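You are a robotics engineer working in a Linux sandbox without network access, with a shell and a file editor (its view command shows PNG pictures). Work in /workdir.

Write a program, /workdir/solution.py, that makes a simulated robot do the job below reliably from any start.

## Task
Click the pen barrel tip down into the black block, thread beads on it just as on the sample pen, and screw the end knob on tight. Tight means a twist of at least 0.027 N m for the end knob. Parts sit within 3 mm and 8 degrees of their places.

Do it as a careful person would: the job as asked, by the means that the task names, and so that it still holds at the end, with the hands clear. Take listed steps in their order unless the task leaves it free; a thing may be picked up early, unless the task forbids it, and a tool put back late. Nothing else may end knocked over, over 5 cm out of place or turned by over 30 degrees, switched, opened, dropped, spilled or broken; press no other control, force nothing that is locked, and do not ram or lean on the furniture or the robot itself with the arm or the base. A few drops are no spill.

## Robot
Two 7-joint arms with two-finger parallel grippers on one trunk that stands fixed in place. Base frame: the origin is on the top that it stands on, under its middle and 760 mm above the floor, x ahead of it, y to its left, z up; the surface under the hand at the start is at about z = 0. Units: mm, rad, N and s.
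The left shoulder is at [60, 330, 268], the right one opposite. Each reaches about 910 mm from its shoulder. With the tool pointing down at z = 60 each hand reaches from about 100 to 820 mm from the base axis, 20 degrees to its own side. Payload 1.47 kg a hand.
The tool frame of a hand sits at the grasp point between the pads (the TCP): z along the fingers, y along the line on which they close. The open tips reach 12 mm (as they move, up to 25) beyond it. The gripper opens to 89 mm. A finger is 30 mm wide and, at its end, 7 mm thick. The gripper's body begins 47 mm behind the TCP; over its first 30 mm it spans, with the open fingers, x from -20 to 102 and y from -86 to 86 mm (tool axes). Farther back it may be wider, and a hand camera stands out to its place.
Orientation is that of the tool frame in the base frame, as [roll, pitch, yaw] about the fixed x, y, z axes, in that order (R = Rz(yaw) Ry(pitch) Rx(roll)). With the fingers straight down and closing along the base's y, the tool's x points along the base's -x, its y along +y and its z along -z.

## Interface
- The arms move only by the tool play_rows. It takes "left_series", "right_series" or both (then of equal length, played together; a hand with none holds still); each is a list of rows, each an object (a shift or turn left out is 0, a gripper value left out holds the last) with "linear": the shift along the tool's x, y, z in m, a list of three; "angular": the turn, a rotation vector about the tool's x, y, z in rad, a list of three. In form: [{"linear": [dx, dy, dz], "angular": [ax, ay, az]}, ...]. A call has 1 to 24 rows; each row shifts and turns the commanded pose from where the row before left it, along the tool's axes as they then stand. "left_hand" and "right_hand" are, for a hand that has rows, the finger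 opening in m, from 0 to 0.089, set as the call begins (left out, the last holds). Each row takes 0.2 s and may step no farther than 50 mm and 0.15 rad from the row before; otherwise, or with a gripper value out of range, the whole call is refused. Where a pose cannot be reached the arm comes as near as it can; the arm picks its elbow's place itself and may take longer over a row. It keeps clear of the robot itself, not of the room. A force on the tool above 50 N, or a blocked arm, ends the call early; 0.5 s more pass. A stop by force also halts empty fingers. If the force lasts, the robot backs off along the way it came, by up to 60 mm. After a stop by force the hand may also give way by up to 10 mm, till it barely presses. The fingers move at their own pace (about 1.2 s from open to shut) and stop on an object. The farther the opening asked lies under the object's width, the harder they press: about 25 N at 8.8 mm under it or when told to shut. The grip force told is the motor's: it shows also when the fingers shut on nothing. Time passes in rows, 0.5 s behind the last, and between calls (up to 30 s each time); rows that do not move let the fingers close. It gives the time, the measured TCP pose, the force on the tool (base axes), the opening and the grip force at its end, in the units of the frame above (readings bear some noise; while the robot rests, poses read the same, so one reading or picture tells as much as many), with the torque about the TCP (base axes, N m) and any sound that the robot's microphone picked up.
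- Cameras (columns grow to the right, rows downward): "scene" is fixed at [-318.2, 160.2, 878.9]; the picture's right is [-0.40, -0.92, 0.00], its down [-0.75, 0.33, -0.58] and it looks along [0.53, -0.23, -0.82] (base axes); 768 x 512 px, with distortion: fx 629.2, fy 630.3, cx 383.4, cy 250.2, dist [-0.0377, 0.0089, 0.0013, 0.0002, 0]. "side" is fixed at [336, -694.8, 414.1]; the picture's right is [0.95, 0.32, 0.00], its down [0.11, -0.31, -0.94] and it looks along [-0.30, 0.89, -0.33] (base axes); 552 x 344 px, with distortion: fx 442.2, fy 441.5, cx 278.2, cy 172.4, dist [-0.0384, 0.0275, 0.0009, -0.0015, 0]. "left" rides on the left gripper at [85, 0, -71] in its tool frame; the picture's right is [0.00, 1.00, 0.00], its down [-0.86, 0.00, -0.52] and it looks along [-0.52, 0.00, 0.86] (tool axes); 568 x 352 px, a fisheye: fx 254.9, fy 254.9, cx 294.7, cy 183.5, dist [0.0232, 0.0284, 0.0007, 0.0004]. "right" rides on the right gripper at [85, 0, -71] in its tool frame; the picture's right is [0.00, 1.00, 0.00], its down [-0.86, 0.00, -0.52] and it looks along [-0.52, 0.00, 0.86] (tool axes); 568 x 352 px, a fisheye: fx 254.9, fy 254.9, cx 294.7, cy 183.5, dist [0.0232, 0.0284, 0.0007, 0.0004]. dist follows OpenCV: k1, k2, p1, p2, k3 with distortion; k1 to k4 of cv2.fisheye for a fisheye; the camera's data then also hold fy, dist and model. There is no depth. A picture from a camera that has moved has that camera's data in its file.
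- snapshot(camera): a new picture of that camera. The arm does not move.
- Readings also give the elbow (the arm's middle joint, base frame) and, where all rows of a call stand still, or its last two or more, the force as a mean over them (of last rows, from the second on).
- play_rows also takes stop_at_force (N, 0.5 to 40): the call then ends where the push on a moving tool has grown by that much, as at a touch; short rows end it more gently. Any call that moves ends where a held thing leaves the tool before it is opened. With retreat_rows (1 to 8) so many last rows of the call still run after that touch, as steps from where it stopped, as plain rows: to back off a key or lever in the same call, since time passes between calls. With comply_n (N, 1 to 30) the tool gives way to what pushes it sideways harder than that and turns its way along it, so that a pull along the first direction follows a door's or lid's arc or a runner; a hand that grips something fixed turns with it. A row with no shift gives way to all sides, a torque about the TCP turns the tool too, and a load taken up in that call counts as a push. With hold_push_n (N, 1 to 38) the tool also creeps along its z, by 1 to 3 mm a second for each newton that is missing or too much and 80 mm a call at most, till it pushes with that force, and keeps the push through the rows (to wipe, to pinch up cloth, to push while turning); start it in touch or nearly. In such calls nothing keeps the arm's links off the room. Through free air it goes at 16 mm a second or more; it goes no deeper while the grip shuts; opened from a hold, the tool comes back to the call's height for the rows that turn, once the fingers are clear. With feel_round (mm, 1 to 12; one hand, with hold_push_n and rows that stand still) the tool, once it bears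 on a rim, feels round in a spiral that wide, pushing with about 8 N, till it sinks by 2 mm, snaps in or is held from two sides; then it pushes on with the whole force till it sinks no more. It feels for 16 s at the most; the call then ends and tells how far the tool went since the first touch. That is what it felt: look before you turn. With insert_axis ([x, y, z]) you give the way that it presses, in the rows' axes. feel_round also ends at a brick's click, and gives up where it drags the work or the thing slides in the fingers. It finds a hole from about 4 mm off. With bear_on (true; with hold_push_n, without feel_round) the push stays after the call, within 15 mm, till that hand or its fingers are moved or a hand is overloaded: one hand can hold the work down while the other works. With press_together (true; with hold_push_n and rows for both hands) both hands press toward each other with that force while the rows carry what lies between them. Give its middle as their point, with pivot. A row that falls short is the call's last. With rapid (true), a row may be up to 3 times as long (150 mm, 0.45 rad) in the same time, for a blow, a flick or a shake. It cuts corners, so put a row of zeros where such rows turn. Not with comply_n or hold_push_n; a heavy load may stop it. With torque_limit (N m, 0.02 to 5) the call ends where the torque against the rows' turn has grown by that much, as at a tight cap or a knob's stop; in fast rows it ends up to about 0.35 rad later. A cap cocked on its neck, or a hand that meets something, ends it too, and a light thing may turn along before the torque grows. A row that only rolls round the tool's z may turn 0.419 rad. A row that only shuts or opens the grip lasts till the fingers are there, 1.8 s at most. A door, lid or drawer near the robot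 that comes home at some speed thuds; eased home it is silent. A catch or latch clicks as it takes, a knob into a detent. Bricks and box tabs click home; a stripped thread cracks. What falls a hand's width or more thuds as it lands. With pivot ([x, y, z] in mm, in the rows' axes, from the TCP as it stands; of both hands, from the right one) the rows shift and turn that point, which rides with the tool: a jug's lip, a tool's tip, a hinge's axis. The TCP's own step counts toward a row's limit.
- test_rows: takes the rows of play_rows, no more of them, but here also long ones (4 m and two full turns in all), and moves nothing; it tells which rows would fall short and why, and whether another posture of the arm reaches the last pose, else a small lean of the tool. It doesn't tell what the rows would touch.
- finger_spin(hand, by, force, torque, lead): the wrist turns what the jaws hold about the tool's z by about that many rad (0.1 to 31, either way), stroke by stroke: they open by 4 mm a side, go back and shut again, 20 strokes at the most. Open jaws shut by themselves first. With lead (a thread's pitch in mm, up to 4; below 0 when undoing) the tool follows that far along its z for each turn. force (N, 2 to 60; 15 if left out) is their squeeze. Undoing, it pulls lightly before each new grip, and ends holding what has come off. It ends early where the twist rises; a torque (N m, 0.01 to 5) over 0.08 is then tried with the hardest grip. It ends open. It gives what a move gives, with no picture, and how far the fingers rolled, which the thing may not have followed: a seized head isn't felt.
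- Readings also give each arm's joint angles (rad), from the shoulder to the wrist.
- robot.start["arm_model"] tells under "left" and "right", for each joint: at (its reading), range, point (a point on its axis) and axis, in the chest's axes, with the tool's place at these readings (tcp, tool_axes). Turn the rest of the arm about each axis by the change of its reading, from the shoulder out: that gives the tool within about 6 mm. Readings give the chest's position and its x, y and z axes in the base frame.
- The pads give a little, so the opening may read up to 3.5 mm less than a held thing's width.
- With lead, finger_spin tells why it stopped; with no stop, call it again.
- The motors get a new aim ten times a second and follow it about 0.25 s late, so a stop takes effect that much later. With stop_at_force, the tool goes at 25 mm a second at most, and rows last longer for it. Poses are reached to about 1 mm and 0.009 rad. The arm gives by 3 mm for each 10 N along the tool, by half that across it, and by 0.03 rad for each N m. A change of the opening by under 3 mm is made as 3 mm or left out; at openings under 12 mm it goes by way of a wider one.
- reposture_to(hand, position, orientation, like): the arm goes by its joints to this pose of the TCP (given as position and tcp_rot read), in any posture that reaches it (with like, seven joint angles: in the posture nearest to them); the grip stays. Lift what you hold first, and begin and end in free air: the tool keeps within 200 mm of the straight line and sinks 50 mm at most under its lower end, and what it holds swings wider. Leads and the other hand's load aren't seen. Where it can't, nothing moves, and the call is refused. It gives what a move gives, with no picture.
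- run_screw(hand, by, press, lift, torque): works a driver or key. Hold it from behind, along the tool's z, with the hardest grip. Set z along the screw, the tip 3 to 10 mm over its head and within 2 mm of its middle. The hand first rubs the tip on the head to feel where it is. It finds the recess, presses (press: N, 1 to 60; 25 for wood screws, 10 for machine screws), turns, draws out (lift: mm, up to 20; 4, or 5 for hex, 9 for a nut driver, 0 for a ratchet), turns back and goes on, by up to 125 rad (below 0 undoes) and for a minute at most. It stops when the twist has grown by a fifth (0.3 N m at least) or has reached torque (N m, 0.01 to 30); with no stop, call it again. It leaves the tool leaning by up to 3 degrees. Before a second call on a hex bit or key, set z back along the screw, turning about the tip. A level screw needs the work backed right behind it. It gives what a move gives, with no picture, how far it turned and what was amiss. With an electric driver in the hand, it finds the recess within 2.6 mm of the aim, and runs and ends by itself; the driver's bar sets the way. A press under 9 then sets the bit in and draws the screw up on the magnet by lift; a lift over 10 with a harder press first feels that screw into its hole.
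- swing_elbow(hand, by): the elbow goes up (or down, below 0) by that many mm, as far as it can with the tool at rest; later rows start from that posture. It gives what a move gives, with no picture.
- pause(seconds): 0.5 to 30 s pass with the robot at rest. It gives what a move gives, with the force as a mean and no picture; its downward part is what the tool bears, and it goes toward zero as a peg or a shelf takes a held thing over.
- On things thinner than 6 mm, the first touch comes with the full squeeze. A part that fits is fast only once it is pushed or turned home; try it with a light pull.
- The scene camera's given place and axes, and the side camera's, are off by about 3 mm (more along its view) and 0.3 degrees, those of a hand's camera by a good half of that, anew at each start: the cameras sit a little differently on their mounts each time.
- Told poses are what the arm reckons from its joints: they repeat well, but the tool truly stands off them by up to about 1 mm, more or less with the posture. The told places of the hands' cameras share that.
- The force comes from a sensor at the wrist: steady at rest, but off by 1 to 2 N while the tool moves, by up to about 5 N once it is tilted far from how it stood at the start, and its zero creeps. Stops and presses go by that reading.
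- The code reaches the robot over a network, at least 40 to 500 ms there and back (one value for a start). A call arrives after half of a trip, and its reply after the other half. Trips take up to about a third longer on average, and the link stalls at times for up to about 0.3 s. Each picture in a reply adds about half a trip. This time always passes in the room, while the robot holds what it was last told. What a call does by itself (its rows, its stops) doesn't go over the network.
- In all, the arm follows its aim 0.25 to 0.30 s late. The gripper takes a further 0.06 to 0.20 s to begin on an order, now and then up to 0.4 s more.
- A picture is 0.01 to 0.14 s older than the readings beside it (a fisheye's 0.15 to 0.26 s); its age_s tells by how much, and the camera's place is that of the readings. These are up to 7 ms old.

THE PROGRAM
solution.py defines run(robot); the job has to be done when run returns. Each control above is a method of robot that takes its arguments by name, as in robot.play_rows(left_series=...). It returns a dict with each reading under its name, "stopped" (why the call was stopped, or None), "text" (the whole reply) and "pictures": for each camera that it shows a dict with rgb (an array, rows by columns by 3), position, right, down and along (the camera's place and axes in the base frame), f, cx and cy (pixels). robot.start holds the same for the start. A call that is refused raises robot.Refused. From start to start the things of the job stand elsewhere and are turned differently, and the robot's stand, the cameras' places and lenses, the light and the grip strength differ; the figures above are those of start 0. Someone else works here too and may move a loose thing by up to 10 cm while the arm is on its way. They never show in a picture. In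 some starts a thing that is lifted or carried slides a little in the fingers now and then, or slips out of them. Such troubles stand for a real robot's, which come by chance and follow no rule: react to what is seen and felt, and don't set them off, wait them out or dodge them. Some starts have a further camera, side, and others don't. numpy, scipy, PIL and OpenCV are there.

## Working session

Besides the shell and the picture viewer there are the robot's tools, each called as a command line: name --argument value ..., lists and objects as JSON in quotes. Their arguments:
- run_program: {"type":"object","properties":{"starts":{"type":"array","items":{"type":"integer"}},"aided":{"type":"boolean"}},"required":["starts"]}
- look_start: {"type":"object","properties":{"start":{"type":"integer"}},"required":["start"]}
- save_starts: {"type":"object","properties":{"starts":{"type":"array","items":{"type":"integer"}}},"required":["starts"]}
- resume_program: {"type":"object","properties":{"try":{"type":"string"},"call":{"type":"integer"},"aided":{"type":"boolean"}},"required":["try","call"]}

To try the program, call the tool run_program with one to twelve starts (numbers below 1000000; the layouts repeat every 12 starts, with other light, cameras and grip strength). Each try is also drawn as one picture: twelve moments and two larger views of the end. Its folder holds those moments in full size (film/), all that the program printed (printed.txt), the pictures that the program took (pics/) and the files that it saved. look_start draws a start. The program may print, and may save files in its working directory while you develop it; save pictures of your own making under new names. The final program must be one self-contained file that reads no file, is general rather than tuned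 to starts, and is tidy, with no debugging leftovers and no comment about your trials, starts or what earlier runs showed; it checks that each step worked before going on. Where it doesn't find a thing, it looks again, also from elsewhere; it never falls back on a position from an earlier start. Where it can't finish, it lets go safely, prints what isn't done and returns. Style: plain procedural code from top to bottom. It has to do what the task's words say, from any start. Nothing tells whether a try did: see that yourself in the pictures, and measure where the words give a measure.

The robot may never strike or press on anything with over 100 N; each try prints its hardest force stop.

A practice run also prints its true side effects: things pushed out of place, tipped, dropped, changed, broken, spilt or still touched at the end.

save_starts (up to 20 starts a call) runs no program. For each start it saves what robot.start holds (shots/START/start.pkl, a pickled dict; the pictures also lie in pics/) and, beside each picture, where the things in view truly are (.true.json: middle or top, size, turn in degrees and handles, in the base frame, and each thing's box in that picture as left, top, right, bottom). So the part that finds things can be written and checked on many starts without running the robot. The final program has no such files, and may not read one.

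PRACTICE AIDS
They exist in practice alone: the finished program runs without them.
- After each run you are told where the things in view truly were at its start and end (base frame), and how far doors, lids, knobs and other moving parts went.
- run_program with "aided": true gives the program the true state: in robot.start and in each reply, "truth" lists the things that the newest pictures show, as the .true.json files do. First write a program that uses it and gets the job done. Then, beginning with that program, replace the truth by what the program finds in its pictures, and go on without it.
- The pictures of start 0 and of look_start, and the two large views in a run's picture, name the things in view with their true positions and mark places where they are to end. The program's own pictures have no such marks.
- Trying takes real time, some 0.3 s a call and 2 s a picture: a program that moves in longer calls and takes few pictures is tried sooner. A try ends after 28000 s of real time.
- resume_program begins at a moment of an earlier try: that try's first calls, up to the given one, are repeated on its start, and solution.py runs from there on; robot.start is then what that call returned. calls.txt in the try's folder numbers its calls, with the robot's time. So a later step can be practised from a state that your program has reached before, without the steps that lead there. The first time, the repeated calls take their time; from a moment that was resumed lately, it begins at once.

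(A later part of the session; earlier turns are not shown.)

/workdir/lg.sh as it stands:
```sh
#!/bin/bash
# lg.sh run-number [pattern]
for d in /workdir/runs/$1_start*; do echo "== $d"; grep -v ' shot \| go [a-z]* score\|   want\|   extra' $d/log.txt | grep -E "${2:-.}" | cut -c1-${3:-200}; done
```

run_program --starts '[156,162,157,161]' --aided true

```text
start 156: the program ran to its end; ended at 1403 s after 872 calls; force stops 0; side effects: none; picture: runs/033_start156/film.png
truly, at the start (base frame, mm): steel pen block middle [164.0, 2.0, 24.0], turned -104.0 degrees; round bead middle [79.0, 159.0, 12.0], turned -94.0 degrees; spacer bead middle [42.0, 246.0, 9.0], turned -94.0 degrees; round bead middle [125.0, 198.0, 12.0], turned -94.0 degrees; spacer bead middle [33.0, 121.0, 9.0], turned -94.0 degrees; round bead middle [85.0, 243.0, 12.0], turned -94.0 degrees; spacer bead middle [122.0, 156.0, 9.0], turned -94.0 degrees; round bead middle [39.0, 204.0, 12.0], turned -94.0 degrees; spacer bead middle [76.0, 118.0, 9.0], turned -94.0 degrees; round bead middle [118.0, 114.0, 12.0], turned -94.0 degrees; pen barrel middle [93.0, -114.0, 20.0], turned -144.0 degrees; end knob middle [82.0, 201.0, 13.0], turned -94.0 degrees; beaded pen middle [481.0, 70.0, 13.0], turned -108.0 degrees; gem painting kit middle [417.0, 11.0, 10.0], turned -90.0 degrees; satin pouch middle [461.0, 30.0, 2.0], turned -90.0 degrees; mesh gift bag middle [499.0, 43.0, 1.0], turned -90.0 degrees
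truly, at the end (base frame, mm): steel pen block middle [164.0, 2.0, 24.0], turned -104.0 degrees; round bead middle [163.0, 3.0, 103.0], turned -108.0 degrees; spacer bead middle [40.0, 235.0, 9.0], turned -105.0 degrees; round bead middle [163.0, 3.0, 120.0], turned -111.0 degrees; spacer bead middle [162.0, 3.0, 128.0], turned -67.0 degrees; round bead middle [162.0, 3.0, 136.0], turned -31.0 degrees; spacer bead middle [162.0, 3.0, 144.0], turned -108.0 degrees; round bead middle [162.0, 3.0, 153.0], turned -43.0 degrees; spacer bead middle [163.0, 3.0, 112.0], turned -156.0 degrees; round bead middle [118.0, 114.0, 12.0], turned -94.0 degrees; pen barrel middle [163.0, 3.0, 96.0], turned 136.0 degrees; end knob middle [82.0, 201.0, 13.0], turned -94.0 degrees; rubber stamp middle [480.0, 550.0, 39.0], turned -80.0 degrees; ink pad middle [460.0, 680.0, 8.0], turned -90.0 degrees; filled resin mould middle [505.0, -450.0, 7.0], turned -90.0 degrees; badge blank middle [640.0, 590.0, 3.0], turned -90.0 degrees
truly, parts that move: flamingo pencil pouch flap turns from 0 (shut) to 40 (open) degrees: -0 at the start, -0 to -0 on the way, -0 at the end; flamingo pencil pouch zip slider slides from 0 (shut) to 209 (open) mm: 0 at the start, 0 to 0 on the way, 0 at the end; mesh zip pouch flap turns from 0 (shut) to 40 (open) degrees: -0 at the start, -0 to -0 on the way, -0 at the end; postal scale tare button slides from 0 (shut) to 2 (open) mm: -0 at the start, -0 to -0 on the way, -0 at the end; badge press lever turns from -80 (shut) to 6 (open) degrees: -80 at the start, -80 to -80 on the way, -80 at the end

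start 162: the program ran to its end; ended at 1615 s after 808 calls; force stops 0; side effects: none; picture: runs/033_start162/film.png
truly, at the start (base frame, mm): steel pen block middle [108.0, 11.0, 24.0], turned -89.0 degrees; round bead middle [55.0, 155.0, 12.0], turned -101.0 degrees; spacer bead middle [29.0, 245.0, 9.0], turned -101.0 degrees; round bead middle [105.0, 187.0, 12.0], turned -101.0 degrees; spacer bead middle [4.0, 122.0, 9.0], turned -101.0 degrees; round bead middle [71.0, 237.0, 12.0], turned -101.0 degrees; spacer bead middle [97.0, 146.0, 9.0], turned -101.0 degrees; round bead middle [21.0, 204.0, 12.0], turned -101.0 degrees; spacer bead middle [47.0, 113.0, 9.0], turned -101.0 degrees; round bead middle [89.0, 105.0, 12.0], turned -101.0 degrees; pen barrel middle [142.0, -113.0, 20.0], turned 155.0 degrees; end knob middle [63.0, 196.0, 13.0], turned -101.0 degrees; beaded pen middle [481.0, 70.0, 13.0], turned -108.0 degrees; flamingo pencil pouch zip slider middle [396.0, 169.0, 25.0], slid to 0.0 (shut 0.0, open 209.0); wrapped leopard purse middle [402.0, 138.0, 12.0], turned -90.0 degrees; satin pouch middle [461.0, 30.0, 2.0], turned -90.0 degrees
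truly, at the end (base frame, mm): steel pen block middle [108.0, 11.0, 24.0], turned -89.0 degrees; round bead middle [108.0, 12.0, 103.0], turned -58.0 degrees; spacer bead middle [109.0, 12.0, 161.0], turned -113.0 degrees; round bead middle [108.0, 12.0, 120.0], turned -44.0 degrees; spacer bead middle [109.0, 12.0, 144.0], turned 138.0 degrees; round bead middle [108.0, 13.0, 136.0], turned -163.0 degrees; spacer bead middle [108.0, 12.0, 128.0], turned -88.0 degrees; round bead middle [108.0, 13.0, 152.0], turned -45.0 degrees; spacer bead middle [108.0, 12.0, 112.0], turned -130.0 degrees; round bead middle [109.0, 13.0, 169.0], turned 134.0 degrees; pen barrel middle [108.0, 12.0, 96.0], turned 146.0 degrees; end knob middle [109.0, 13.0, 183.0], turned -61.0 degrees; rubber stamp middle [480.0, 550.0, 39.0], turned -80.0 degrees; ink pad middle [460.0, 680.0, 8.0], turned -90.0 degrees; filled resin mould middle [505.0, -450.0, 7.0], turned -90.0 degrees; postal scale middle [310.0, -510.0, 9.0], turned -90.0 degrees
truly, parts that move: flamingo pencil pouch zip slider slides from 0 (shut) to 209 (open) mm: 0 at the start, 0 to 0 on the way, 0 at the end; flamingo pencil pouch flap turns from 0 (shut) to 40 (open) degrees: -0 at the start, -0 to -0 on the way, -0 at the end; mesh zip pouch flap turns from 0 (shut) to 40 (open) degrees: -0 at the start, -0 to -0 on the way, -0 at the end; badge press lever turns from -80 (shut) to 6 (open) degrees: -80 at the start, -80 to -80 on the way, -80 at the end; postal scale tare button slides from 0 (shut) to 2 (open) mm: -0 at the start, -0 to -0 on the way, -0 at the end

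start 157: the program ran to its end; ended at 977 s after 548 calls; force stops 0; side effects: none; picture: runs/033_start157/film.png
truly, at the start (base frame, mm): steel pen block middle [103.0, 18.0, 24.0], turned -94.0 degrees; round bead middle [85.0, 149.0, 12.0], turned -87.0 degrees; spacer bead middle [39.0, 231.0, 9.0], turned -87.0 degrees; round bead middle [126.0, 193.0, 12.0], turned -87.0 degrees; spacer bead middle [44.0, 105.0, 9.0], turned -87.0 degrees; round bead middle [82.0, 233.0, 12.0], turned -87.0 degrees; spacer bead middle [128.0, 151.0, 9.0], turned -87.0 degrees; round bead middle [40.0, 189.0, 12.0], turned -87.0 degrees; spacer bead middle [87.0, 107.0, 9.0], turned -87.0 degrees; round bead middle [130.0, 109.0, 12.0], turned -87.0 degrees; pen barrel middle [90.0, -115.0, 20.0], turned 179.0 degrees; end knob middle [83.0, 191.0, 13.0], turned -87.0 degrees; rubber stamp middle [480.0, 550.0, 39.0], turned -80.0 degrees; sample pen middle [202.0, 140.0, 100.0], turned -90.0 degrees; order card middle [270.0, 610.0, 0.0], turned -86.0 degrees; flamingo pencil pouch flap middle [340.0, 72.0, 13.0], turned to -0.0 degrees (shut 0.0, open 40.0)
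truly, at the end (base frame, mm): steel pen block middle [103.0, 18.0, 24.0], turned -94.0 degrees; round bead middle [103.0, 16.0, 103.0], turned -41.0 degrees; spacer bead middle [102.0, 15.0, 161.0], turned -172.0 degrees; round bead middle [103.0, 15.0, 120.0], turned -119.0 degrees; spacer bead middle [102.0, 15.0, 128.0], turned -116.0 degrees; round bead middle [103.0, 15.0, 136.0], turned -125.0 degrees; spacer bead middle [102.0, 15.0, 144.0], turned -109.0 degrees; round bead middle [102.0, 15.0, 152.0], turned -43.0 degrees; spacer bead middle [103.0, 16.0, 112.0], turned 144.0 degrees; round bead middle [102.0, 14.0, 169.0], turned -62.0 degrees; pen barrel middle [103.0, 16.0, 96.0], turned 146.0 degrees; end knob middle [102.0, 15.0, 183.0], turned 47.0 degrees; rubber stamp middle [480.0, 550.0, 39.0], turned -80.0 degrees; ink pad middle [460.0, 680.0, 8.0], turned -90.0 degrees; filled resin mould middle [505.0, -450.0, 7.0], turned -90.0 degrees; badge blank middle [640.0, 590.0, 3.0], turned -90.0 degrees
truly, parts that move: flamingo pencil pouch flap turns from 0 (shut) to 40 (open) degrees: -0 at the start, -0 to -0 on the way, -0 at the end; mesh zip pouch flap turns from 0 (shut) to 40 (open) degrees: -0 at the start, -0 to -0 on the way, -0 at the end; flamingo pencil pouch zip slider slides from 0 (shut) to 209 (open) mm: 0 at the start, 0 to 0 on the way, 0 at the end

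start 161: the program ran to its end; ended at 930 s after 555 calls; force stops 0; side effects: none; picture: runs/033_start161/film.png
truly, at the start (base frame, mm): steel pen block middle [107.0, -65.0, 24.0], turned -107.0 degrees; round bead middle [6.0, 131.0, 12.0], turned -93.0 degrees; spacer bead middle [-33.0, 217.0, 9.0], turned -93.0 degrees; round bead middle [51.0, 171.0, 12.0], turned -93.0 degrees; spacer bead middle [-39.0, 92.0, 9.0], turned -93.0 degrees; round bead middle [10.0, 215.0, 12.0], turned -93.0 degrees; spacer bead middle [49.0, 129.0, 9.0], turned -93.0 degrees; round bead middle [-35.0, 175.0, 12.0], turned -93.0 degrees; spacer bead middle [4.0, 89.0, 9.0], turned -93.0 degrees; round bead middle [47.0, 87.0, 12.0], turned -93.0 degrees; pen barrel middle [40.0, -167.0, 20.0], turned -164.0 degrees; end knob middle [8.0, 173.0, 13.0], turned -93.0 degrees; beaded pen middle [431.0, 20.0, 13.0], turned -108.0 degrees; rubber stamp middle [430.0, 500.0, 39.0], turned -80.0 degrees; rainbow slider bag middle [500.0, 0.0, 7.0], turned -90.0 degrees; mesh gift bag middle [449.0, -7.0, 1.0], turned -90.0 degrees
truly, at the end (base frame, mm): steel pen block middle [107.0, -65.0, 24.0], turned -107.0 degrees; round bead middle [107.0, -64.0, 103.0], turned -60.0 degrees; spacer bead middle [107.0, -64.0, 112.0], turned -103.0 degrees; round bead middle [108.0, -63.0, 120.0], turned 72.0 degrees; spacer bead middle [108.0, -63.0, 144.0], turned 69.0 degrees; round bead middle [108.0, -63.0, 136.0], turned -23.0 degrees; spacer bead middle [108.0, -64.0, 128.0], turned -140.0 degrees; round bead middle [108.0, -63.0, 152.0], turned 152.0 degrees; spacer bead middle [108.0, -63.0, 161.0], turned -140.0 degrees; round bead middle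 [108.0, -63.0, 169.0], turned -139.0 degrees; pen barrel middle [108.0, -64.0, 96.0], turned -167.0 degrees; end knob middle [108.0, -63.0, 183.0], turned -92.0 degrees; badge press lever middle [772.0, 630.0, 250.0], turned to -80.0 degrees (shut -80.0, open 6.0); rubber stamp middle [430.0, 500.0, 39.0], turned -80.0 degrees; ink pad middle [410.0, 630.0, 8.0], turned -90.0 degrees; filled resin mould middle [455.0, -500.0, 7.0], turned -90.0 degrees
truly, parts that move: badge press lever turns from -80 (shut) to 6 (open) degrees: -80 at the start, -80 to -80 on the way, -80 at the end; flamingo pencil pouch flap turns from 0 (shut) to 40 (open) degrees: -0 at the start, -0 to -0 on the way, -0 at the end; flamingo pencil pouch zip slider slides from 0 (shut) to 209 (open) mm: 0 at the start, 0 to 0 on the way, 0 at the end; mesh zip pouch zip slider slides from 0 (shut) to 181 (open) mm: 0 at the start, 0 to 0 on the way, 0 at the end
```

```bash
cd /workdir; ls runs | tail -8; ./lg.sh 033 'fetch|rake|carry|closer|no handling|unreach|drift|SLIP|Not|Done|CRASH' 220 | head -150
```

```text
032_start156
032_start162
032_start168
032_start174
033_start156
033_start157
033_start161
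033_start162
== /workdir/runs/033_start156
  89.4 drift 0.06 room 54 for 54 pick_up_barrel [-0.66  0.31  2.19  2.14 -0.05  1.04  2.18]
 149.4 fetch round [ 78.29 159.95   6.  ] (np.float32(1.6991593), array([0., 0., 1.])) attempt 0
 179.8 fetch spacer [ 75.72 117.84   6.  ] (np.float32(1.951644), array([0., 0., 1.])) attempt 0
 209.8 fetch round [124.61 198.39   6.  ] (np.float32(2.50353), array([0., 0., 1.])) attempt 0
 213.9 drift 0.06 room 36 for 36 grip_part [ 0.93  0.51  0.56  1.97 -0.39  0.76  1.2 ]
 239.5 fetch spacer [ 32.05 121.38   6.  ] (np.float32(1.7201548), array([0., 0., 1.])) attempt 0
 255.3 SLIP [ 31.1 121.4 281.5] stopped in row 6 (right hand): the held thing left the tool; the commanded pose is now the measured one
 264.8 drift 0.08 room 38 for 39 view_from [ 0.84  0.23  0.71  2.   -0.04  0.93  1.91]
 332.2 closer [ 91.47 101.7    6.  ] ((array([ 90.7 , 101.39,   8.75]), np.float32(1.5250812), array([0., 0., 1.])), np.float32(0.4184751), np.float64(0.3545385443915923), 'TRUE space [91.0, 101.0, 9.0] off [-0.3  0.4 -0
 332.2 fetch spacer [ 90.7  101.39   6.  ] (np.float32(1.5250812), array([0., 0., 1.])) attempt 1
 364.4 fetch round [ 84.86 242.44   6.  ] (np.float32(2.1640747), array([0., 0., 1.])) attempt 0
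 364.4 rake right [ 84.86 242.44   6.  ] [  5.18 -19.32   0.  ]
 386.2 raked [  4.78 -16.79  -0.52] [-1.3  0.3  4.9] None
 449.5 closer [ 88.75 225.7    6.  ] ((array([ 88.21, 226.09,  11.5 ]), np.float32(1.32588), array([0., 0., 1.])), np.float32(0.90420836), np.float64(1.7345683127641678), 'TRUE round [89.0, 226.0, 12.0] off [-0.8  0.1 -0
 449.5 fetch round [ 88.21 226.09   6.  ] (np.float32(1.32588), array([0., 0., 1.])) attempt 1
 449.5 carry out right (20, 11.5) put lean 20 [ 88.21 226.09   6.  ] [0. 0. 1.]
 530.3 drift 0.06 room 44 for 48 view_from [ 1.19  0.46  0.64  1.99 -0.59  0.96  2.36]
 536.7 drift 0.06 room 48 for 49 view_from [ 0.97  0.33  0.65  2.13 -0.17  0.67  2.41]
 546.8 closer [ 59.3 155.3   6. ] ((array([ 59.61, 154.61,  11.5 ]), np.float32(1.5407261), array([0., 0., 1.])), np.float32(0.45847172), np.float64(0.676831112553676), 'TRUE round [60.0, 155.0, 12.0] off [-0.4 -0.4 -0.5
 546.8 fetch round [ 59.61 154.61   6.  ] (np.float32(1.5407261), array([0., 0., 1.])) attempt 2
 565.1 drift 0.05 room 46 for 47 grip_part [ 0.23  0.13  1.41  1.86 -0.13  1.27  0.89]
 579.5 fetch spacer [120.81 156.5    6.  ] (np.float32(1.5995737), array([0., 0., 1.])) attempt 0
 630.9 closer [ 33.04 134.73   6.  ] ((array([ 34.96, 135.58,  11.5 ]), np.float32(2.3958378), array([0., 0., 1.])), np.float32(0.33727598), np.float64(2.1120947102705636), 'TRUE round [35.0, 136.0, 12.0] off [-0.  -0.4 
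 630.9 fetch round [ 34.96 135.58   6.  ] (np.float32(2.3958378), array([0., 0., 1.])) attempt 0
 661.8 fetch spacer [ 41.54 246.15   6.  ] (np.float32(2.500908), array([0., 0., 1.])) attempt 0
 661.8 rake right [ 41.54 246.15   6.  ] [ -8.28 -30.91   0.  ]
 687.9 drift 0.18 room 35 for 36 rake_out [ 1.95  0.45 -0.47  2.39 -0.58 -0.35  2.2 ]
 697.6 raked [ -6.74 -28.39  -0.12] [ 1.3 -0.1  4.2] None
 716.0 drift 0.06 room 32 for 32 view_from [1.45 0.2  0.06 1.95 0.13 1.02 1.27]
 735.4 closer [ 34.11 220.51   6.  ] ((array([ 33.87, 220.44,   8.75]), np.float32(2.8018224), array([0., 0., 1.])), np.float32(0.09670239), np.float64(2.6092050075531006), 'TRUE space [35.0, 220.0, 9.0] off [-1.1  0.4 -
 735.4 fetch spacer [ 33.87 220.44   6.  ] (np.float32(2.8018224), array([0., 0., 1.])) attempt 1
 741.6 unreachable right hand would fall short: row 2, 3, 4, 5, 6, 7 (row 2: the arm would meet the other arm; short by 19.0 mm and 0.0 rad; no clear posture reaches the
 741.6 carry out right (12, 11) put lean 12 [ 33.87 220.44   6.  ] [0. 0. 1.]
 807.9 closer [ 38.18 227.27   6.  ] ((array([ 38.1 , 227.04,   8.75]), np.float32(2.7925365), array([0., 0., 1.])), np.float32(0.10968057), np.float64(2.57257342338562), 'TRUE space [39.0, 227.0, 9.0] off [-0.9  0.  -0.
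 807.9 fetch spacer [ 38.1  227.04   6.  ] (np.float32(2.7925365), array([0., 0., 1.])) attempt 2
 807.9 carry out right (20, 11.5) put lean 20 [ 38.1  227.04   6.  ] [0. 0. 1.]
 879.4 closer [ 38.17 229.33   6.  ] ((array([ 38.78, 230.72,   8.75]), np.float32(2.5506566), array([0., 0., 1.])), np.float32(0.19339836), np.float64(2.3324751555919647), 'TRUE space [39.0, 230.0, 9.0] off [-0.2  0.7 -
 879.4 fetch spacer [ 38.78 230.72   6.  ] (np.float32(2.5506566), array([0., 0., 1.])) attempt 3
 879.4 carry out right (20, 11.5) put lean 20 [ 38.78 230.72   6.  ] [0. 0. 1.]
 908.8 drift 0.06 room 47 for 47 grip_part [ 1.53 -0.07  0.14  2.07 -0.15  0.83 -2.69]
 931.2 closer [ 38.84 234.94   6.  ] None
1020.5 closer [ 38.39 234.77   6.  ] None
1059.6 closer [ 38.55 234.55   6.  ] None
1091.8 closer [ 38.39 234.22   6.  ] None
1150.8 drift 0.07 room 54 for 54 view_from [-0.47  0.13  2.2   1.94 -0.23  1.32 -1.18]
1190.3 closer [ 39.73 234.29   6.  ] None
1215.0 drift 0.06 room 43 for 42 view_from [ 0.83  0.22  0.71  2.02 -0.04  0.9   2.08]
1217.6 closer [ 39.88 234.76   6.  ] None
1229.4 drift 0.10 room 41 for 41 view_from [ 1.09  0.24  0.7   2.02 -0.46  0.99  1.87]
1243.2 closer [ 39.85 234.88   6.  ] None
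1258.1 drift 0.10 room 41 for 36 view_from [ 0.23  0.12  1.59  1.88 -0.37  1.26  1.59]
1303.2 closer [ 39.73 235.16   6.  ] None
1354.4 drift 0.06 room 54 for 54 view_from [ 0.29 -0.15  1.24  1.89  0.21  1.41  0.43]
1360.3 closer [ 38.1  234.26   6.  ] None
1385.2 closer [ 39.16 234.94   6.  ] None
Not done: threading the beads, screwing the knob on tight. Reason: the next part (spacer) cannot be found or taken.
== /workdir/runs/033_start157
 157.8 fetch round [ 86.11 148.66   6.  ] (np.float32(2.058173), array([0., 0., 1.])) attempt 0
 190.8 fetch spacer [ 88. 107.   6.] (np.float32(2.3471973), array([0., 0., 1.])) attempt 0
 230.2 fetch round [127.55 192.56   6.  ] (np.float32(2.7618313), array([0., 0., 1.])) attempt 0
 234.5 drift 0.05 room 33 for 33 grip_part [ 0.92  0.5   0.56  2.   -0.39  0.75  1.19]
 263.0 fetch spacer [ 45.11 105.44   6.  ] (np.float32(1.7496386), array([0., 0., 1.])) attempt 0
 294.6 fetch round [ 82.81 232.54   6.  ] (np.float32(1.989831), array([0., 0., 1.])) attempt 0
 294.6 carry out right (20, 11.5) put lean 20 [ 82.81 232.54   6.  ] [0. 0. 1.]
 304.5 drift 0.05 room 27 for 27 grip_part [1.4  0.38 0.13 2.2  0.3  0.23 2.54]
 346.3 drift 0.07 room 44 for 44 view_from [ 1.04  0.34  0.59  2.17 -0.65  0.64  1.41]
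 349.8 closer [110.95 222.61   6.  ] ((array([110.42, 221.84,  11.5 ]), np.float32(1.9014053), array([0., 0., 1.])), np.float32(0.77435166), np.float64(2.3747646510601044), 'TRUE round [110.0, 222.0, 12.0] off [ 0.4 -0.2
 349.8 fetch round [110.42 221.84   6.  ] (np.float32(1.9014053), array([0., 0., 1.])) attempt 1
 349.8 carry out right (12, 11) put lean 12 [110.42 221.84   6.  ] [0. 0. 1.]
 373.6 drift 0.05 room 40 for 40 grip_part [ 1.87  0.05 -0.43  1.88  0.11  1.02  2.7 ]
 389.2 drift 0.09 room 54 for 54 set_down [ 1.92 -0.13 -0.45  2.05  0.12  1.08  2.19]
 458.4 closer [ 76.3  157.11   6.  ] ((array([ 76.46, 156.81,  11.5 ]), np.float32(1.8674747), array([0., 0., 1.])), np.float32(0.6781202), np.float64(1.8465583274761836), 'TRUE round [76.0, 157.0, 12.0] off [ 0.5 -0.2 -
 458.4 fetch round [ 76.46 156.81   6.  ] (np.float32(1.8674747), array([0., 0., 1.])) attempt 2
 492.1 fetch spacer [128.5  151.34   6.  ] (np.float32(2.0191982), array([0., 0., 1.])) attempt 0
 524.8 fetch round [ 40.38 189.33   6.  ] (np.float32(2.694546), array([0., 0., 1.])) attempt 0
 558.5 fetch spacer [ 38.84 231.43   6.  ] (np.float32(2.966594), array([0., 0., 1.])) attempt 0
 558.5 carry out right (20, 11.5) put lean 20 [ 38.84 231.43   6.  ] [0. 0. 1.]
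 572.3 drift 0.06 room 28 for 28 grip_part [ 1.65  0.38 -0.05  2.21 -0.38  0.24 -2.48]
 585.1 drift 0.06 room 47 for 47 grip_part [ 1.51 -0.07  0.15  2.06 -0.14  0.83 -2.71]
 590.2 drift 0.07 room 34 for 34 set_down [ 1.6   0.26 -0.06  2.31 -0.66  0.47 -1.55]
 658.7 closer [114.23 156.77   6.  ] ((array([113.69, 157.08,   8.75]), np.float32(2.3646824), array([0., 0., 1.])), np.float32(0.63194305), np.float64(1.946092223127683), 'TRUE space [113.0, 157.0, 9.0] off [ 0.7  0.1 -
 658.7 fetch spacer [113.69 157.08   6.  ] (np.float32(2.3646824), array([0., 0., 1.])) attempt 1
 692.7 fetch round [131.23 108.42   6.  ] (np.float32(2.4047348), array([0., 0., 1.])) attempt 0
 723.7 fetch knob [ 85.73 190.88   6.  ] (np.float32(1.1466182), array([0., 0., 1.])) attempt 0
Done: the barrel is seated, 9 beads are threaded and the knob is tight.
== /workdir/runs/033_start161
  38.2 drift 0.06 room 38 for 37 view_from [ 2.2  -0.05 -0.71  2.33  0.25  0.77 -1.3 ]
  88.1 drift 0.06 room 53 for 54 view_from [ 0.05 -0.25  1.5   1.83  0.13  1.52  2.56]
  98.2 drift 0.07 room 45 for 44 settle [ 0.57  0.4   0.3   2.19  0.94  1.52 -2.6 ]
 143.8 fetch round [  5.5  130.89   6.  ] (np.float32(1.9959196), array([0., 0., 1.])) attempt 0
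 159.3 drift 0.54 room 54 for 44 grip_part [-0.06  0.2   1.84  1.94 -0.2   1.26  2.37]
 173.8 fetch spacer [-33.5  216.53   6.  ] (np.float32(2.3453991), array([0., 0., 1.])) attempt 0
 205.5 fetch round [ 50.39 170.78   6.  ] (np.float32(2.810875), array([0., 0., 1.])) attempt 0
 256.8 drift 0.05 room 23 for 24 view_from [ 0.09  0.21  1.75  1.92 -0.31  1.17 -2.42]
 265.0 closer [-23.1  125.58   6.  ] ((array([-24.25, 125.28,  11.5 ]), np.float32(3.0299017), array([0., 0., 1.])), np.float32(0.40983376), np.float64(2.8558759689331055), 'TRUE round [-24.0, 125.0, 12.0] off [-0.3  0.3
 265.0 fetch round [-24.25 125.28   6.  ] (np.float32(3.0299017), array([0., 0., 1.])) attempt 1
 303.7 fetch spacer [ 49.5  129.67   6.  ] (np.float32(2.1021402), array([0., 0., 1.])) attempt 0
 333.8 fetch round [ 10.5  215.53   6.  ] (np.float32(2.0368328), array([0., 0., 1.])) attempt 0
 366.1 fetch spacer [-38.21  92.     6.  ] (np.float32(2.938254), array([0., 0., 1.])) attempt 0
 366.1 carry out right (12, 11) put lean 12 [-38.21  92.     6.  ] [0. 0. 1.]
 429.5 closer [-39.02  90.73   6.  ] ((array([-39.49,  90.2 ,   8.75]), np.float32(1.6972109), array([0., 0., 1.])), np.float32(0.332469), np.float64(0.48830705136060715), 'TRUE space [-39.0, 90.0, 9.0] off [-0.5  0.2 -0
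 429.5 fetch spacer [-39.49  90.2    6.  ] (np.float32(1.6972109), array([0., 0., 1.])) attempt 1
 429.5 carry out right (20, 11.5) put lean 20 [-39.49  90.2    6.  ] [0. 0. 1.]
 551.5 drift 0.06 room 47 for 44 view_from [ 0.05  0.21  1.79  1.93 -0.15  1.16  2.58]
 561.0 closer [-12.76 126.47   6.  ] ((array([-12.38, 125.93,   8.75]), np.float32(1.2499937), array([0., 0., 1.])), np.float32(0.5380827), np.float64(0.11805737538573642), 'TRUE space [-12.0, 126.0, 9.0] off [-0.4 -0.1 
 561.0 fetch spacer [-12.38 125.93   6.  ] (np.float32(1.2499937), array([0., 0., 1.])) attempt 2
 597.6 fetch round [-35.47 175.88   6.  ] (np.float32(2.4202673), array([0., 0., 1.])) attempt 0
 627.6 fetch spacer [ 3.72 90.36  6.  ] (np.float32(2.7863636), array([0., 0., 1.])) attempt 0
 658.2 fetch round [46.24 88.19  6.  ] (np.float32(2.4900296), array([0., 0., 1.])) attempt 0
 687.9 fetch knob [  7.81 174.11   6.  ] (np.float32(1.525669), array([0., 0., 1.])) attempt 0
Done: the barrel is seated, 9 beads are threaded and the knob is tight.
== /workdir/runs/033_start162
 203.5 fetch round [ 54.57 154.57   6.  ] (np.float32(2.414961), array([0., 0., 1.])) attempt 0
 242.6 fetch spacer [ 46.56 113.34   6.  ] (np.float32(3.0700104), array([0., 0., 1.])) attempt 0
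 280.6 fetch round [105.11 187.33   6.  ] (np.float32(3.1927547), array([0., 0., 1.])) attempt 0
 300.5 drift 0.06 room 32 for 32 grip_part [ 2.    0.17 -0.56  1.71  0.09  1.28  2.48]
 320.1 fetch spacer [ 96.88 146.23   6.  ] (np.float32(1.765223), array([0., 0., 1.])) attempt 0
 339.2 drift 0.08 room 54 for 54 grip_part [ 2.03  0.   -0.53  1.89  0.    1.25  2.28]
 358.5 fetch round [ 71.23 236.89   6.  ] (np.float32(2.212185), array([0., 0., 1.])) attempt 0
 358.5 rake right [ 71.23 236.89   6.  ] [ 16.   -27.71   0.  ]
 373.3 drift 0.09 room 27 for 26 rake_out [ 1.69  0.38 -0.23  2.16 -1.94  0.03  0.56]
 383.8 raked [ 15.42 -25.13   0.18] [-1.3  1.7  4.3] None
 393.8 drift 0.06 room 46 for 48 view_from [ 2.04 -0.06 -0.62  2.36  0.22  0.69 -1.01]
 435.4 drift 0.06 room 41 for 40 view_from [ 0.33 -0.15  1.3   1.95 -0.04  1.1   0.96]
 435.4 closer [ 85.5  211.45   6.  ] ((array([ 85.11, 212.14,  11.5 ]), np.float32(1.293301), array([0., 0., 1.])), np.float32(0.97197336), np.float64(1.2806845307350159), 'TRUE round [85.0, 211.0, 12.0] off [ 0.1  1.1 -
 435.4 fetch round [ 85.11 212.14   6.  ] (np.float32(1.293301), array([0., 0., 1.])) attempt 1
 435.4 carry out right (12, 11) put lean 12 [ 85.11 212.14   6.  ] [0. 0. 1.]
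 552.7 closer [ 84.89 155.23   6.  ] ((array([ 84.35, 155.69,  11.5 ]), np.float32(1.5678463), array([0., 0., 1.])), np.float32(0.68336004), np.float64(1.0155838032563527), 'TRUE round [85.0, 155.0, 12.0] off [-0.7  0.7 
 552.7 fetch round [ 84.35 155.69   6.  ] (np.float32(1.5678463), array([0., 0., 1.])) attempt 2
 593.7 fetch spacer [  4.24 121.49   6.  ] (np.float32(2.23433), array([0., 0., 1.])) attempt 0
 640.1 fetch round [ 20.99 204.33   6.  ] (np.float32(2.7010632), array([0., 0., 1.])) attempt 0
 679.9 fetch spacer [ 29.22 245.55   6.  ] (np.float32(2.9531586), array([0., 0., 1.])) attempt 0
 679.9 rake right [ 29.22 245.55   6.  ] [ -8.28 -30.91   0.  ]
 714.7 raked [ 0.77  0.66 -1.42] [-0.1  0.5  0.6] None
 761.5 closer [ 51.6 226.    6. ] ((array([ 51.28, 226.55,   8.75]), np.float32(2.221421), array([0., 0., 1.])), np.float32(0.35314995), np.float64(1.996766358613968), 'TRUE space [51.0, 226.0, 9.0] off [ 0.3  0.6 -0.2] 
 761.5 fetch spacer [ 51.28 226.55   6.  ] (np.float32(2.221421), array([0., 0., 1.])) attempt 1
 761.5 carry out right (20, 11.5) put lean 20 [ 51.28 226.55   6.  ] [0. 0. 1.]
 794.6 drift 0.06 room 54 for 54 grip_part [ 1.57 -0.09  0.08  2.09 -0.15  0.82 -2.72]
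 805.6 drift 0.06 room 39 for 39 view_from [ 1.92  0.08 -0.6   1.8   0.28  1.3  -1.73]
 844.5 closer [ 51.46 229.     6.  ] ((array([ 51.54, 229.31,   8.75]), np.float32(3.3085086), array([0., 0., 1.])), np.float32(0.629202), np.float64(2.974243074655533), 'TRUE space [51.0, 229.0, 9.0] off [ 0.5  0.3 -0.2
 844.5 fetch spacer [ 51.54 229.31   6.  ] (np.float32(3.3085086), array([0., 0., 1.])) attempt 2
 844.5 carry out right (20, 11.5) put lean 20 [ 51.54 229.31   6.  ] [0. 0. 1.]
 876.8 drift 0.06 room 54 for 54 grip_part [ 1.52 -0.09  0.12  2.09 -0.14  0.82 -2.73]
 883.9 drift 0.05 room 39 for 39 view_from [ 1.89  0.07 -0.53  2.21  0.34  0.83 -1.48]
 887.7 drift 0.05 room 54 for 54 view_from [ 1.85 -0.09 -0.47  1.98  0.19  1.17 -1.32]
 905.9 closer [ 51.46 232.15   6.  ] None
 951.5 closer [ 51.12 231.8    6.  ] None
1008.0 closer [ 50.73 231.93   6.  ] ((array([ 50.88, 232.3 ,   8.75]), np.float32(3.3848155), array([0., 0., 1.])), np.float32(0.59262526), np.float64(3.036126971244812), 'TRUE space [51.0, 232.0, 9.0] off [-0.1  0.3 -0
1008.0 fetch spacer [ 50.88 232.3    6.  ] (np.float32(3.3848155), array([0., 0., 1.])) attempt 5
```

```bash
cd /workdir; wc -l src/*.py; cat src/n_pick.py
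```

```text
   19 src/a_head.py
  146 src/b_kin.py
  272 src/c_move.py
   76 src/d_see.py
   17 src/e_mount.py
  100 src/f_parts.py
  133 src/g_things.py
   19 src/h_rod.py
   49 src/i_read.py
   52 src/j_barrel.py
   98 src/k_loose.py
  139 src/l_look.py
  149 src/m_seat.py
  281 src/n_pick.py
  212 src/o_thread.py
 1762 total
# ---------------------------------------------------------------- picking up the small parts

PART_OPEN = 23.0
GAPS = {"round": (14.0, 17.0), "spacer": (10.5, 13.9), "knob": (10.5, 13.9)}
AROUND = np.arange(0, 360, 15)
# Grips, as the hand's lean and the tool x at which the part stands between the finger tips.
UPRIGHT_GRIPS = {"round": [(0, 3), (0, -9), (0, 9)], "spacer": [(0, 3), (0, -8), (0, 8)], "knob": [(0, 0)]}
LEANING_GRIPS = [(0, -9), (12, 11), (20, 11.5), (28, 12.5), (0, 11), (-20, -11.5), (-35, -12.5), (-45, -13)]
LEANS = (-55, 28)  # as far as the hand can lean with its finger tips on the mat


def way_down(foot, toward, lean, ahead):
    """Poses high over a standing part, near it, and round it with the finger tips on its floor."""
    axes = tool_axes(toward, lean)
    place = foot + (15 * abs(axes[2, 0]) + ahead * axes[2, 0]) * UP - axes @ [ahead, 0, TIP]
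    aside = lean * heading(toward)
    return [(place + 250 * UP + 2 * aside, axes), (place + 25 * UP + 0.6 * aside, axes), (place, axes)]


def fingers_fit(place, axes, floor, others, openings=(PART_OPEN, 12)):
    """Whether the fingers at these openings keep clear of the other parts and of what rises from the floor."""
    balls = np.vstack([hand_balls(opening) for opening in openings])
    points = place + balls[:, :3] @ axes.T
    room = [post_distance(points, other["foot"], 10.5, other["foot"][2] + 15) for other in others]
    room += [box_distance(points, *box) - 0.5 for box in solids() if 2 * box[1][2] > floor + 3]
    return (np.array(room) > balls[:, 3]).all()


def ways_down(foot, grip, others, azimuths=AROUND):
    ways = [way_down(foot, toward, *grip) for toward in azimuths]
    return [way for way in ways if fingers_fit(*way[-1], foot[2], others)]


def underfoot(foot):
    """The things that the finger tips have to touch at a foot."""
    return ("block", "stand") if foot[2] > MAT_TOP else ()


def best_score(hand, ways, spare=(), opening=PART_OPEN):
    """The room on the best of some ways once the other arm is parked."""
    return max((score for score, _, _ in plan(hand, ways, opening, spare, other=(PARK, 89))), default=-np.inf)


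def free_spots(kind, others):
    """A few places on the mat, the roomiest first, where an upright right hand can take a part."""
    mat = WORK["mat"]
    spots = lattice(*(np.linspace(15 - half, half - 15, 11) for half in MAT_HALF[:2]), 0).reshape(-1, 3)
    room = (MAT_HALF[:2] - np.abs(spots[:, :2])).min(1) + 10
    spots = spots @ about_z(mat[3]).T + mat[:3]
    room = np.min([room] + [np.linalg.norm(spots - part["foot"], axis=1) for part in WORK["parts"]], 0)
    found = []
    for k in np.argsort(-room):
        if room[k] > 22 and len(found) < 4 and all(np.linalg.norm(spots[k] - spot) > 20 for spot in found):
            if best_score("right", ways_down(spots[k], UPRIGHT_GRIPS[kind][0], others)) > 20:
                found.append(spots[k])
    return found


def foot_of(part, kind):
    return np.array([*part["fits"][kind][0][:2], part["foot"][2]])


def disturb(foot):
    """Note that the part at a foot no longer stands as it was laid out."""
    WORK["standing"] = [other for other in WORK["standing"] if not count_near(other, [foot], 12)]


def lower_to_floor(robot, hand, place, axes):
    """Lower the finger tips till they touch, then keep them just clear. Gives the floor's height against place, or None."""
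    if settle(robot, hand, place + 5 * UP, axes, stop_at_force=8) or not touch_down(robot, hand, 10):
        log('no floor', pose(hand)[0] - place, NOW["stopped"])  #DEV
        return None
    floor = pose(hand)[0][2] - place[2]
    shift(robot, hand, 3 * UP)
    shift(robot, hand, -2 * UP)
    return floor


def grip_part(robot, hand, way, wanted, part, gaps):
    """From the start of a way down, look at a part again, take it and come back up. Gives where it is held, or None."""
    kind, held = wanted[0], None
    foot, axis = foot_of(part, kind), part["fits"][kind][2]
    move(robot, hand, *way[1])
    seen = examine([look(robot, hand)], foot, 5, [axis])
    rating = seen["fits"][kind][1]
    log('near', kind, foot_of(seen, kind) - foot, np.array([f[1] for f in seen['fits'].values()]), seen['tint'].round(), 'misfit', misfit(wanted, seen), true_near(seen["fits"][kind][0]))  #DEV
    plain = rating > 0.65 and misfit(wanted, seen) < WORST_MISFIT + 0.5
    if arrived(hand, *way[1]) and (plain or count_near(foot, WORK["misses"])):
        offset = (foot_of(seen, kind) - foot) * (rating > 0.95)
        place, axes = way[2][0] + offset, way[2][1]
        floor = lower_to_floor(robot, hand, place, axes)
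        if floor is not None and floor < 3:
            set_fingers(robot, hand, 0)
            disturb(foot)
            log('grip', gap(hand), 'floor', floor)  #DEV
            if gaps[0] < gap(hand) < gaps[1]:
                held = (foot + offset + (floor + HALF[kind]) * UP - pose(hand)[0]) @ axes * [1, 0, 1]
                LOAD[hand], TAKEN[hand] = np.array([[*held, HALF[kind]]]), way
            else:
                open_fingers(robot, hand, PART_OPEN)
        move(robot, hand, way[1][0] + offset, axes)
    move(robot, hand, *way[0])
    if held is None:
        WORK["misses"].append(foot)
    return held if holds(hand) else None


def set_down(robot, hand, way):
    """From the start of a way down, put what is held on the floor at its end, and go back up."""
    move(robot, hand, *way[1])
    lower_to_floor(robot, hand, *way[2])
    open_fingers(robot, hand, PART_OPEN)
    move(robot, hand, *way[1])
    move(robot, hand, *way[0])


def put_back(robot, hand):
    """Put what a hand holds down where it came from, or else where the hand is."""
    way = go(robot, hand, [TAKEN[hand]], ("block", "stand"), least=-2)
    if way:
        set_down(robot, hand, way)
    else:
        high = pose(hand)[0]
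        shift(robot, hand, -high * UP, step=5, stop_at_force=4)
        open_fingers(robot, hand, PART_OPEN)
        move(robot, hand, high)


def handlings(kind, axis):
    """Ways to move a part: azimuths and a grip to take it, and a lean to put it down. Those that right it come first."""
    righting = []
    for end in (axis, -axis) if kind != "knob" and axis[2] < 0.1 else (axis,):
        tilt = np.degrees(np.arccos(end[2]))
        azimuths = azimuth(end) + np.array([0, -15, 15]) if tilt < 170 else AROUND
        for lean, ahead in LEANING_GRIPS:
            for side, turned in ((0, max(lean - tilt, LEANS[0])), (180, min(lean + tilt, LEANS[1]))):
                if abs(turned - lean) > 45:
                    righting.append((azimuths + side, (lean, ahead), turned))
    righting.sort(key=lambda handling: -abs(handling[2] - handling[1][0]))
    return righting + [(AROUND, grip, grip[0]) for grip in LEANING_GRIPS]


def carry_out(robot, hand, least, wanted, part, others):
    """Carry a part to a free place on the mat, righting it if need be. Tells whether the hand got at it."""
    kind = wanted[0]
    foot, spots = foot_of(part, kind), free_spots(kind, others)
    for azimuths, grip, lean in handlings(kind, part["fits"][kind][2]):
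        picks = ways_down(foot, grip, others, azimuths)
        if best_score(hand, picks, underfoot(foot)) < least:
            continue
        puts = [way for spot in spots for way in ways_down(spot, (lean, grip[1]), others)]
        if best_score(hand, puts) < 18:
            continue
        log('carry out', hand, grip, 'put lean', lean, foot, part["fits"][kind][2])  #DEV
        park(robot, OTHER[hand])
        open_fingers(robot, hand, PART_OPEN)
        way = go(robot, hand, picks, underfoot(foot), least - 4, tested=True)
        if way:
            if grip_part(robot, hand, way, wanted, part, (3, 17)) is not None:
                way = go(robot, hand, puts, tested=True)
                if way and holds(hand):
                    log('put', way[2][0] + way[2][1] @ [grip[1], 0, TIP])  #DEV
                    set_down(robot, hand, way)
                elif holds(hand):
                    put_back(robot, hand)
            return True
    return False


def openness(foot):
    """How much room a hand has over a foot."""
    return np.minimum(solid_distance(foot + np.outer([20, 60, 100, 140], UP)), 80).mean()


def draws(foot, others):
    """The shifts that slide a part along its floor, past the other parts, to where there is more room; the best first."""
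    found = []
    for by in [length * heading(toward) for length in (32, 20) for toward in AROUND]:
        path = foot + np.outer([0.3, 0.6, 1], by)
        level = (floor_under(path[-1] + circle(11, UP, 8)[0]) == foot[2]).all() and (floor_under(path) == foot[2]).all()
        if level and not any(count_near(other["foot"], path, 21) for other in others) and openness(foot + by) > openness(foot) + 6:
            found.append(by)
    return sorted(found, key=lambda by: -openness(foot + by))


def rake_ways(top, floor, by, others):
    """Ways that set the shut fingers, leaning over sideways, with one edge on the top of a part and draw it along."""
    ways = []
    for toward in AROUND:
        out = heading(toward)
        roll = Rotation.from_rotvec(np.radians(36) * heading(toward + 90)).as_matrix()
        for axes in (roll @ tool_axes(toward + 90), roll @ tool_axes(toward - 90)):
            place = top + 1.5 * out - 7 * roll @ out - (TIP - 2.5) * axes[:, 2]
            if all(fingers_fit(place + part * by, axes, floor, others, [0]) for part in (0, 0.5, 1)):
                ways.append([(place + way, axes) for way in (250 * UP + 70 * out, 25 * UP + 20 * out, 0, by)])
    return ways


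def rake_out(robot, hand, least, wanted, part, others):
    """Draw a part that is too close to something for the fingers away from there. Tells whether the hand got at it."""
    kind = wanted[0]
    foot = foot_of(part, kind)
    for by in draws(foot, others)[:8]:
        ways = rake_ways(foot + 2 * rest_height(kind, part["fits"][kind][2]) * UP, foot[2], by, others)
        if best_score(hand, ways, underfoot(foot), 0) < least:
            continue
        log('rake', hand, foot, by)  #DEV
        park(robot, OTHER[hand])
        set_fingers(robot, hand, 0)
        way = go(robot, hand, ways, underfoot(foot), least - 4, tested=True)
        if way:
            place, axes = way[2]
            move(robot, hand, *way[1])
            if not settle(robot, hand, place + 5 * UP, axes, stop_at_force=8):
                touch_down(robot, hand, 8, 3)
                rows = [{}] * 4 + rows_between(way[2], way[3], step=2)
                play(robot, hand, rows, hold_push_n=4, insert_axis=(-UP @ axes).tolist())
                log('raked', pose(hand)[0] - place, force(hand), NOW["stopped"])  #DEV
                disturb(foot)
            shift(robot, hand, way[1][0] - place)
            move(robot, hand, *way[0])
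            return True
    return False


def bring_out(robot, wanted, part, others):
    """Move a part that has tumbled, or that an upright right hand cannot get at, to a better place."""
    for least, hand in ((17, "right"), (17, "left"), (9, "right"), (9, "left")):
        if carry_out(robot, hand, least, wanted, part, others) or rake_out(robot, hand, least, wanted, part, others):
            return
    log('no handling', part["foot"])  #DEV
    WORK["misses"].append(part["foot"])


def upright_way(robot, kind, part, others):
    """Bring the upright right hand high over a standing part. Gives its way down, or None."""
    foot = foot_of(part, kind)
    for least in (17, 13, 9) if part["fits"][kind][2][2] == 1 else ():
        for grip in UPRIGHT_GRIPS[kind]:
            way = go(robot, "right", ways_down(foot, grip, others), underfoot(foot), least, tested=True)
            if way:
                return way
    return None


def fetch(robot, still_wanted):
    """Take the first of the parts that are still wanted in an upright right hand and lift it. Gives where it is held."""
    wanted = still_wanted[0]
    kind = wanted[0]
    for attempt in range(14):
        park(robot, "left")
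        open_fingers(robot, "right", PART_OPEN)
        if attempt or not WORK["parts"]:
            survey(robot, still_wanted, attempt)
        chosen = match(still_wanted, WORK["parts"])
        alike = [part for one, part in zip(still_wanted, chosen)
                 if part and one[0] == kind and np.linalg.norm(one[1] - wanted[1]) < 12]
        if not alike:
            continue
        part = max(alike, key=lambda part: openness(part["foot"]) - 40 * doubt(part))
        foot = part["foot"]
        rest = [other for other in WORK["parts"] if other is not part]
        others = [other for other in rest if other["closed"] > 0.8 or any(other is one for one in chosen)]
        if may_have_fallen(foot):
            part = look_closer(robot, foot, attempt)
            log('closer', foot, part and (part["fits"][kind], misfit(wanted, part), part["closed"], true_near(part["fits"][kind][0])))  #DEV
            if part is None or misfit(wanted, part) > WORST_MISFIT:
                WORK["misses"] += 2 * [foot]
                continue
        log('fetch', kind, foot_of(part, kind), part["fits"][kind][1:], 'attempt', attempt)  #DEV
        way = upright_way(robot, kind, part, others)
        if not way:
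            bring_out(robot, wanted, part, others)
            continue
        held = grip_part(robot, "right", way, wanted, part, GAPS[kind])
        if held is not None:
            WORK["parts"] = rest
            return held
    raise Trouble(f"the next part ({kind}) cannot be found or taken")
```

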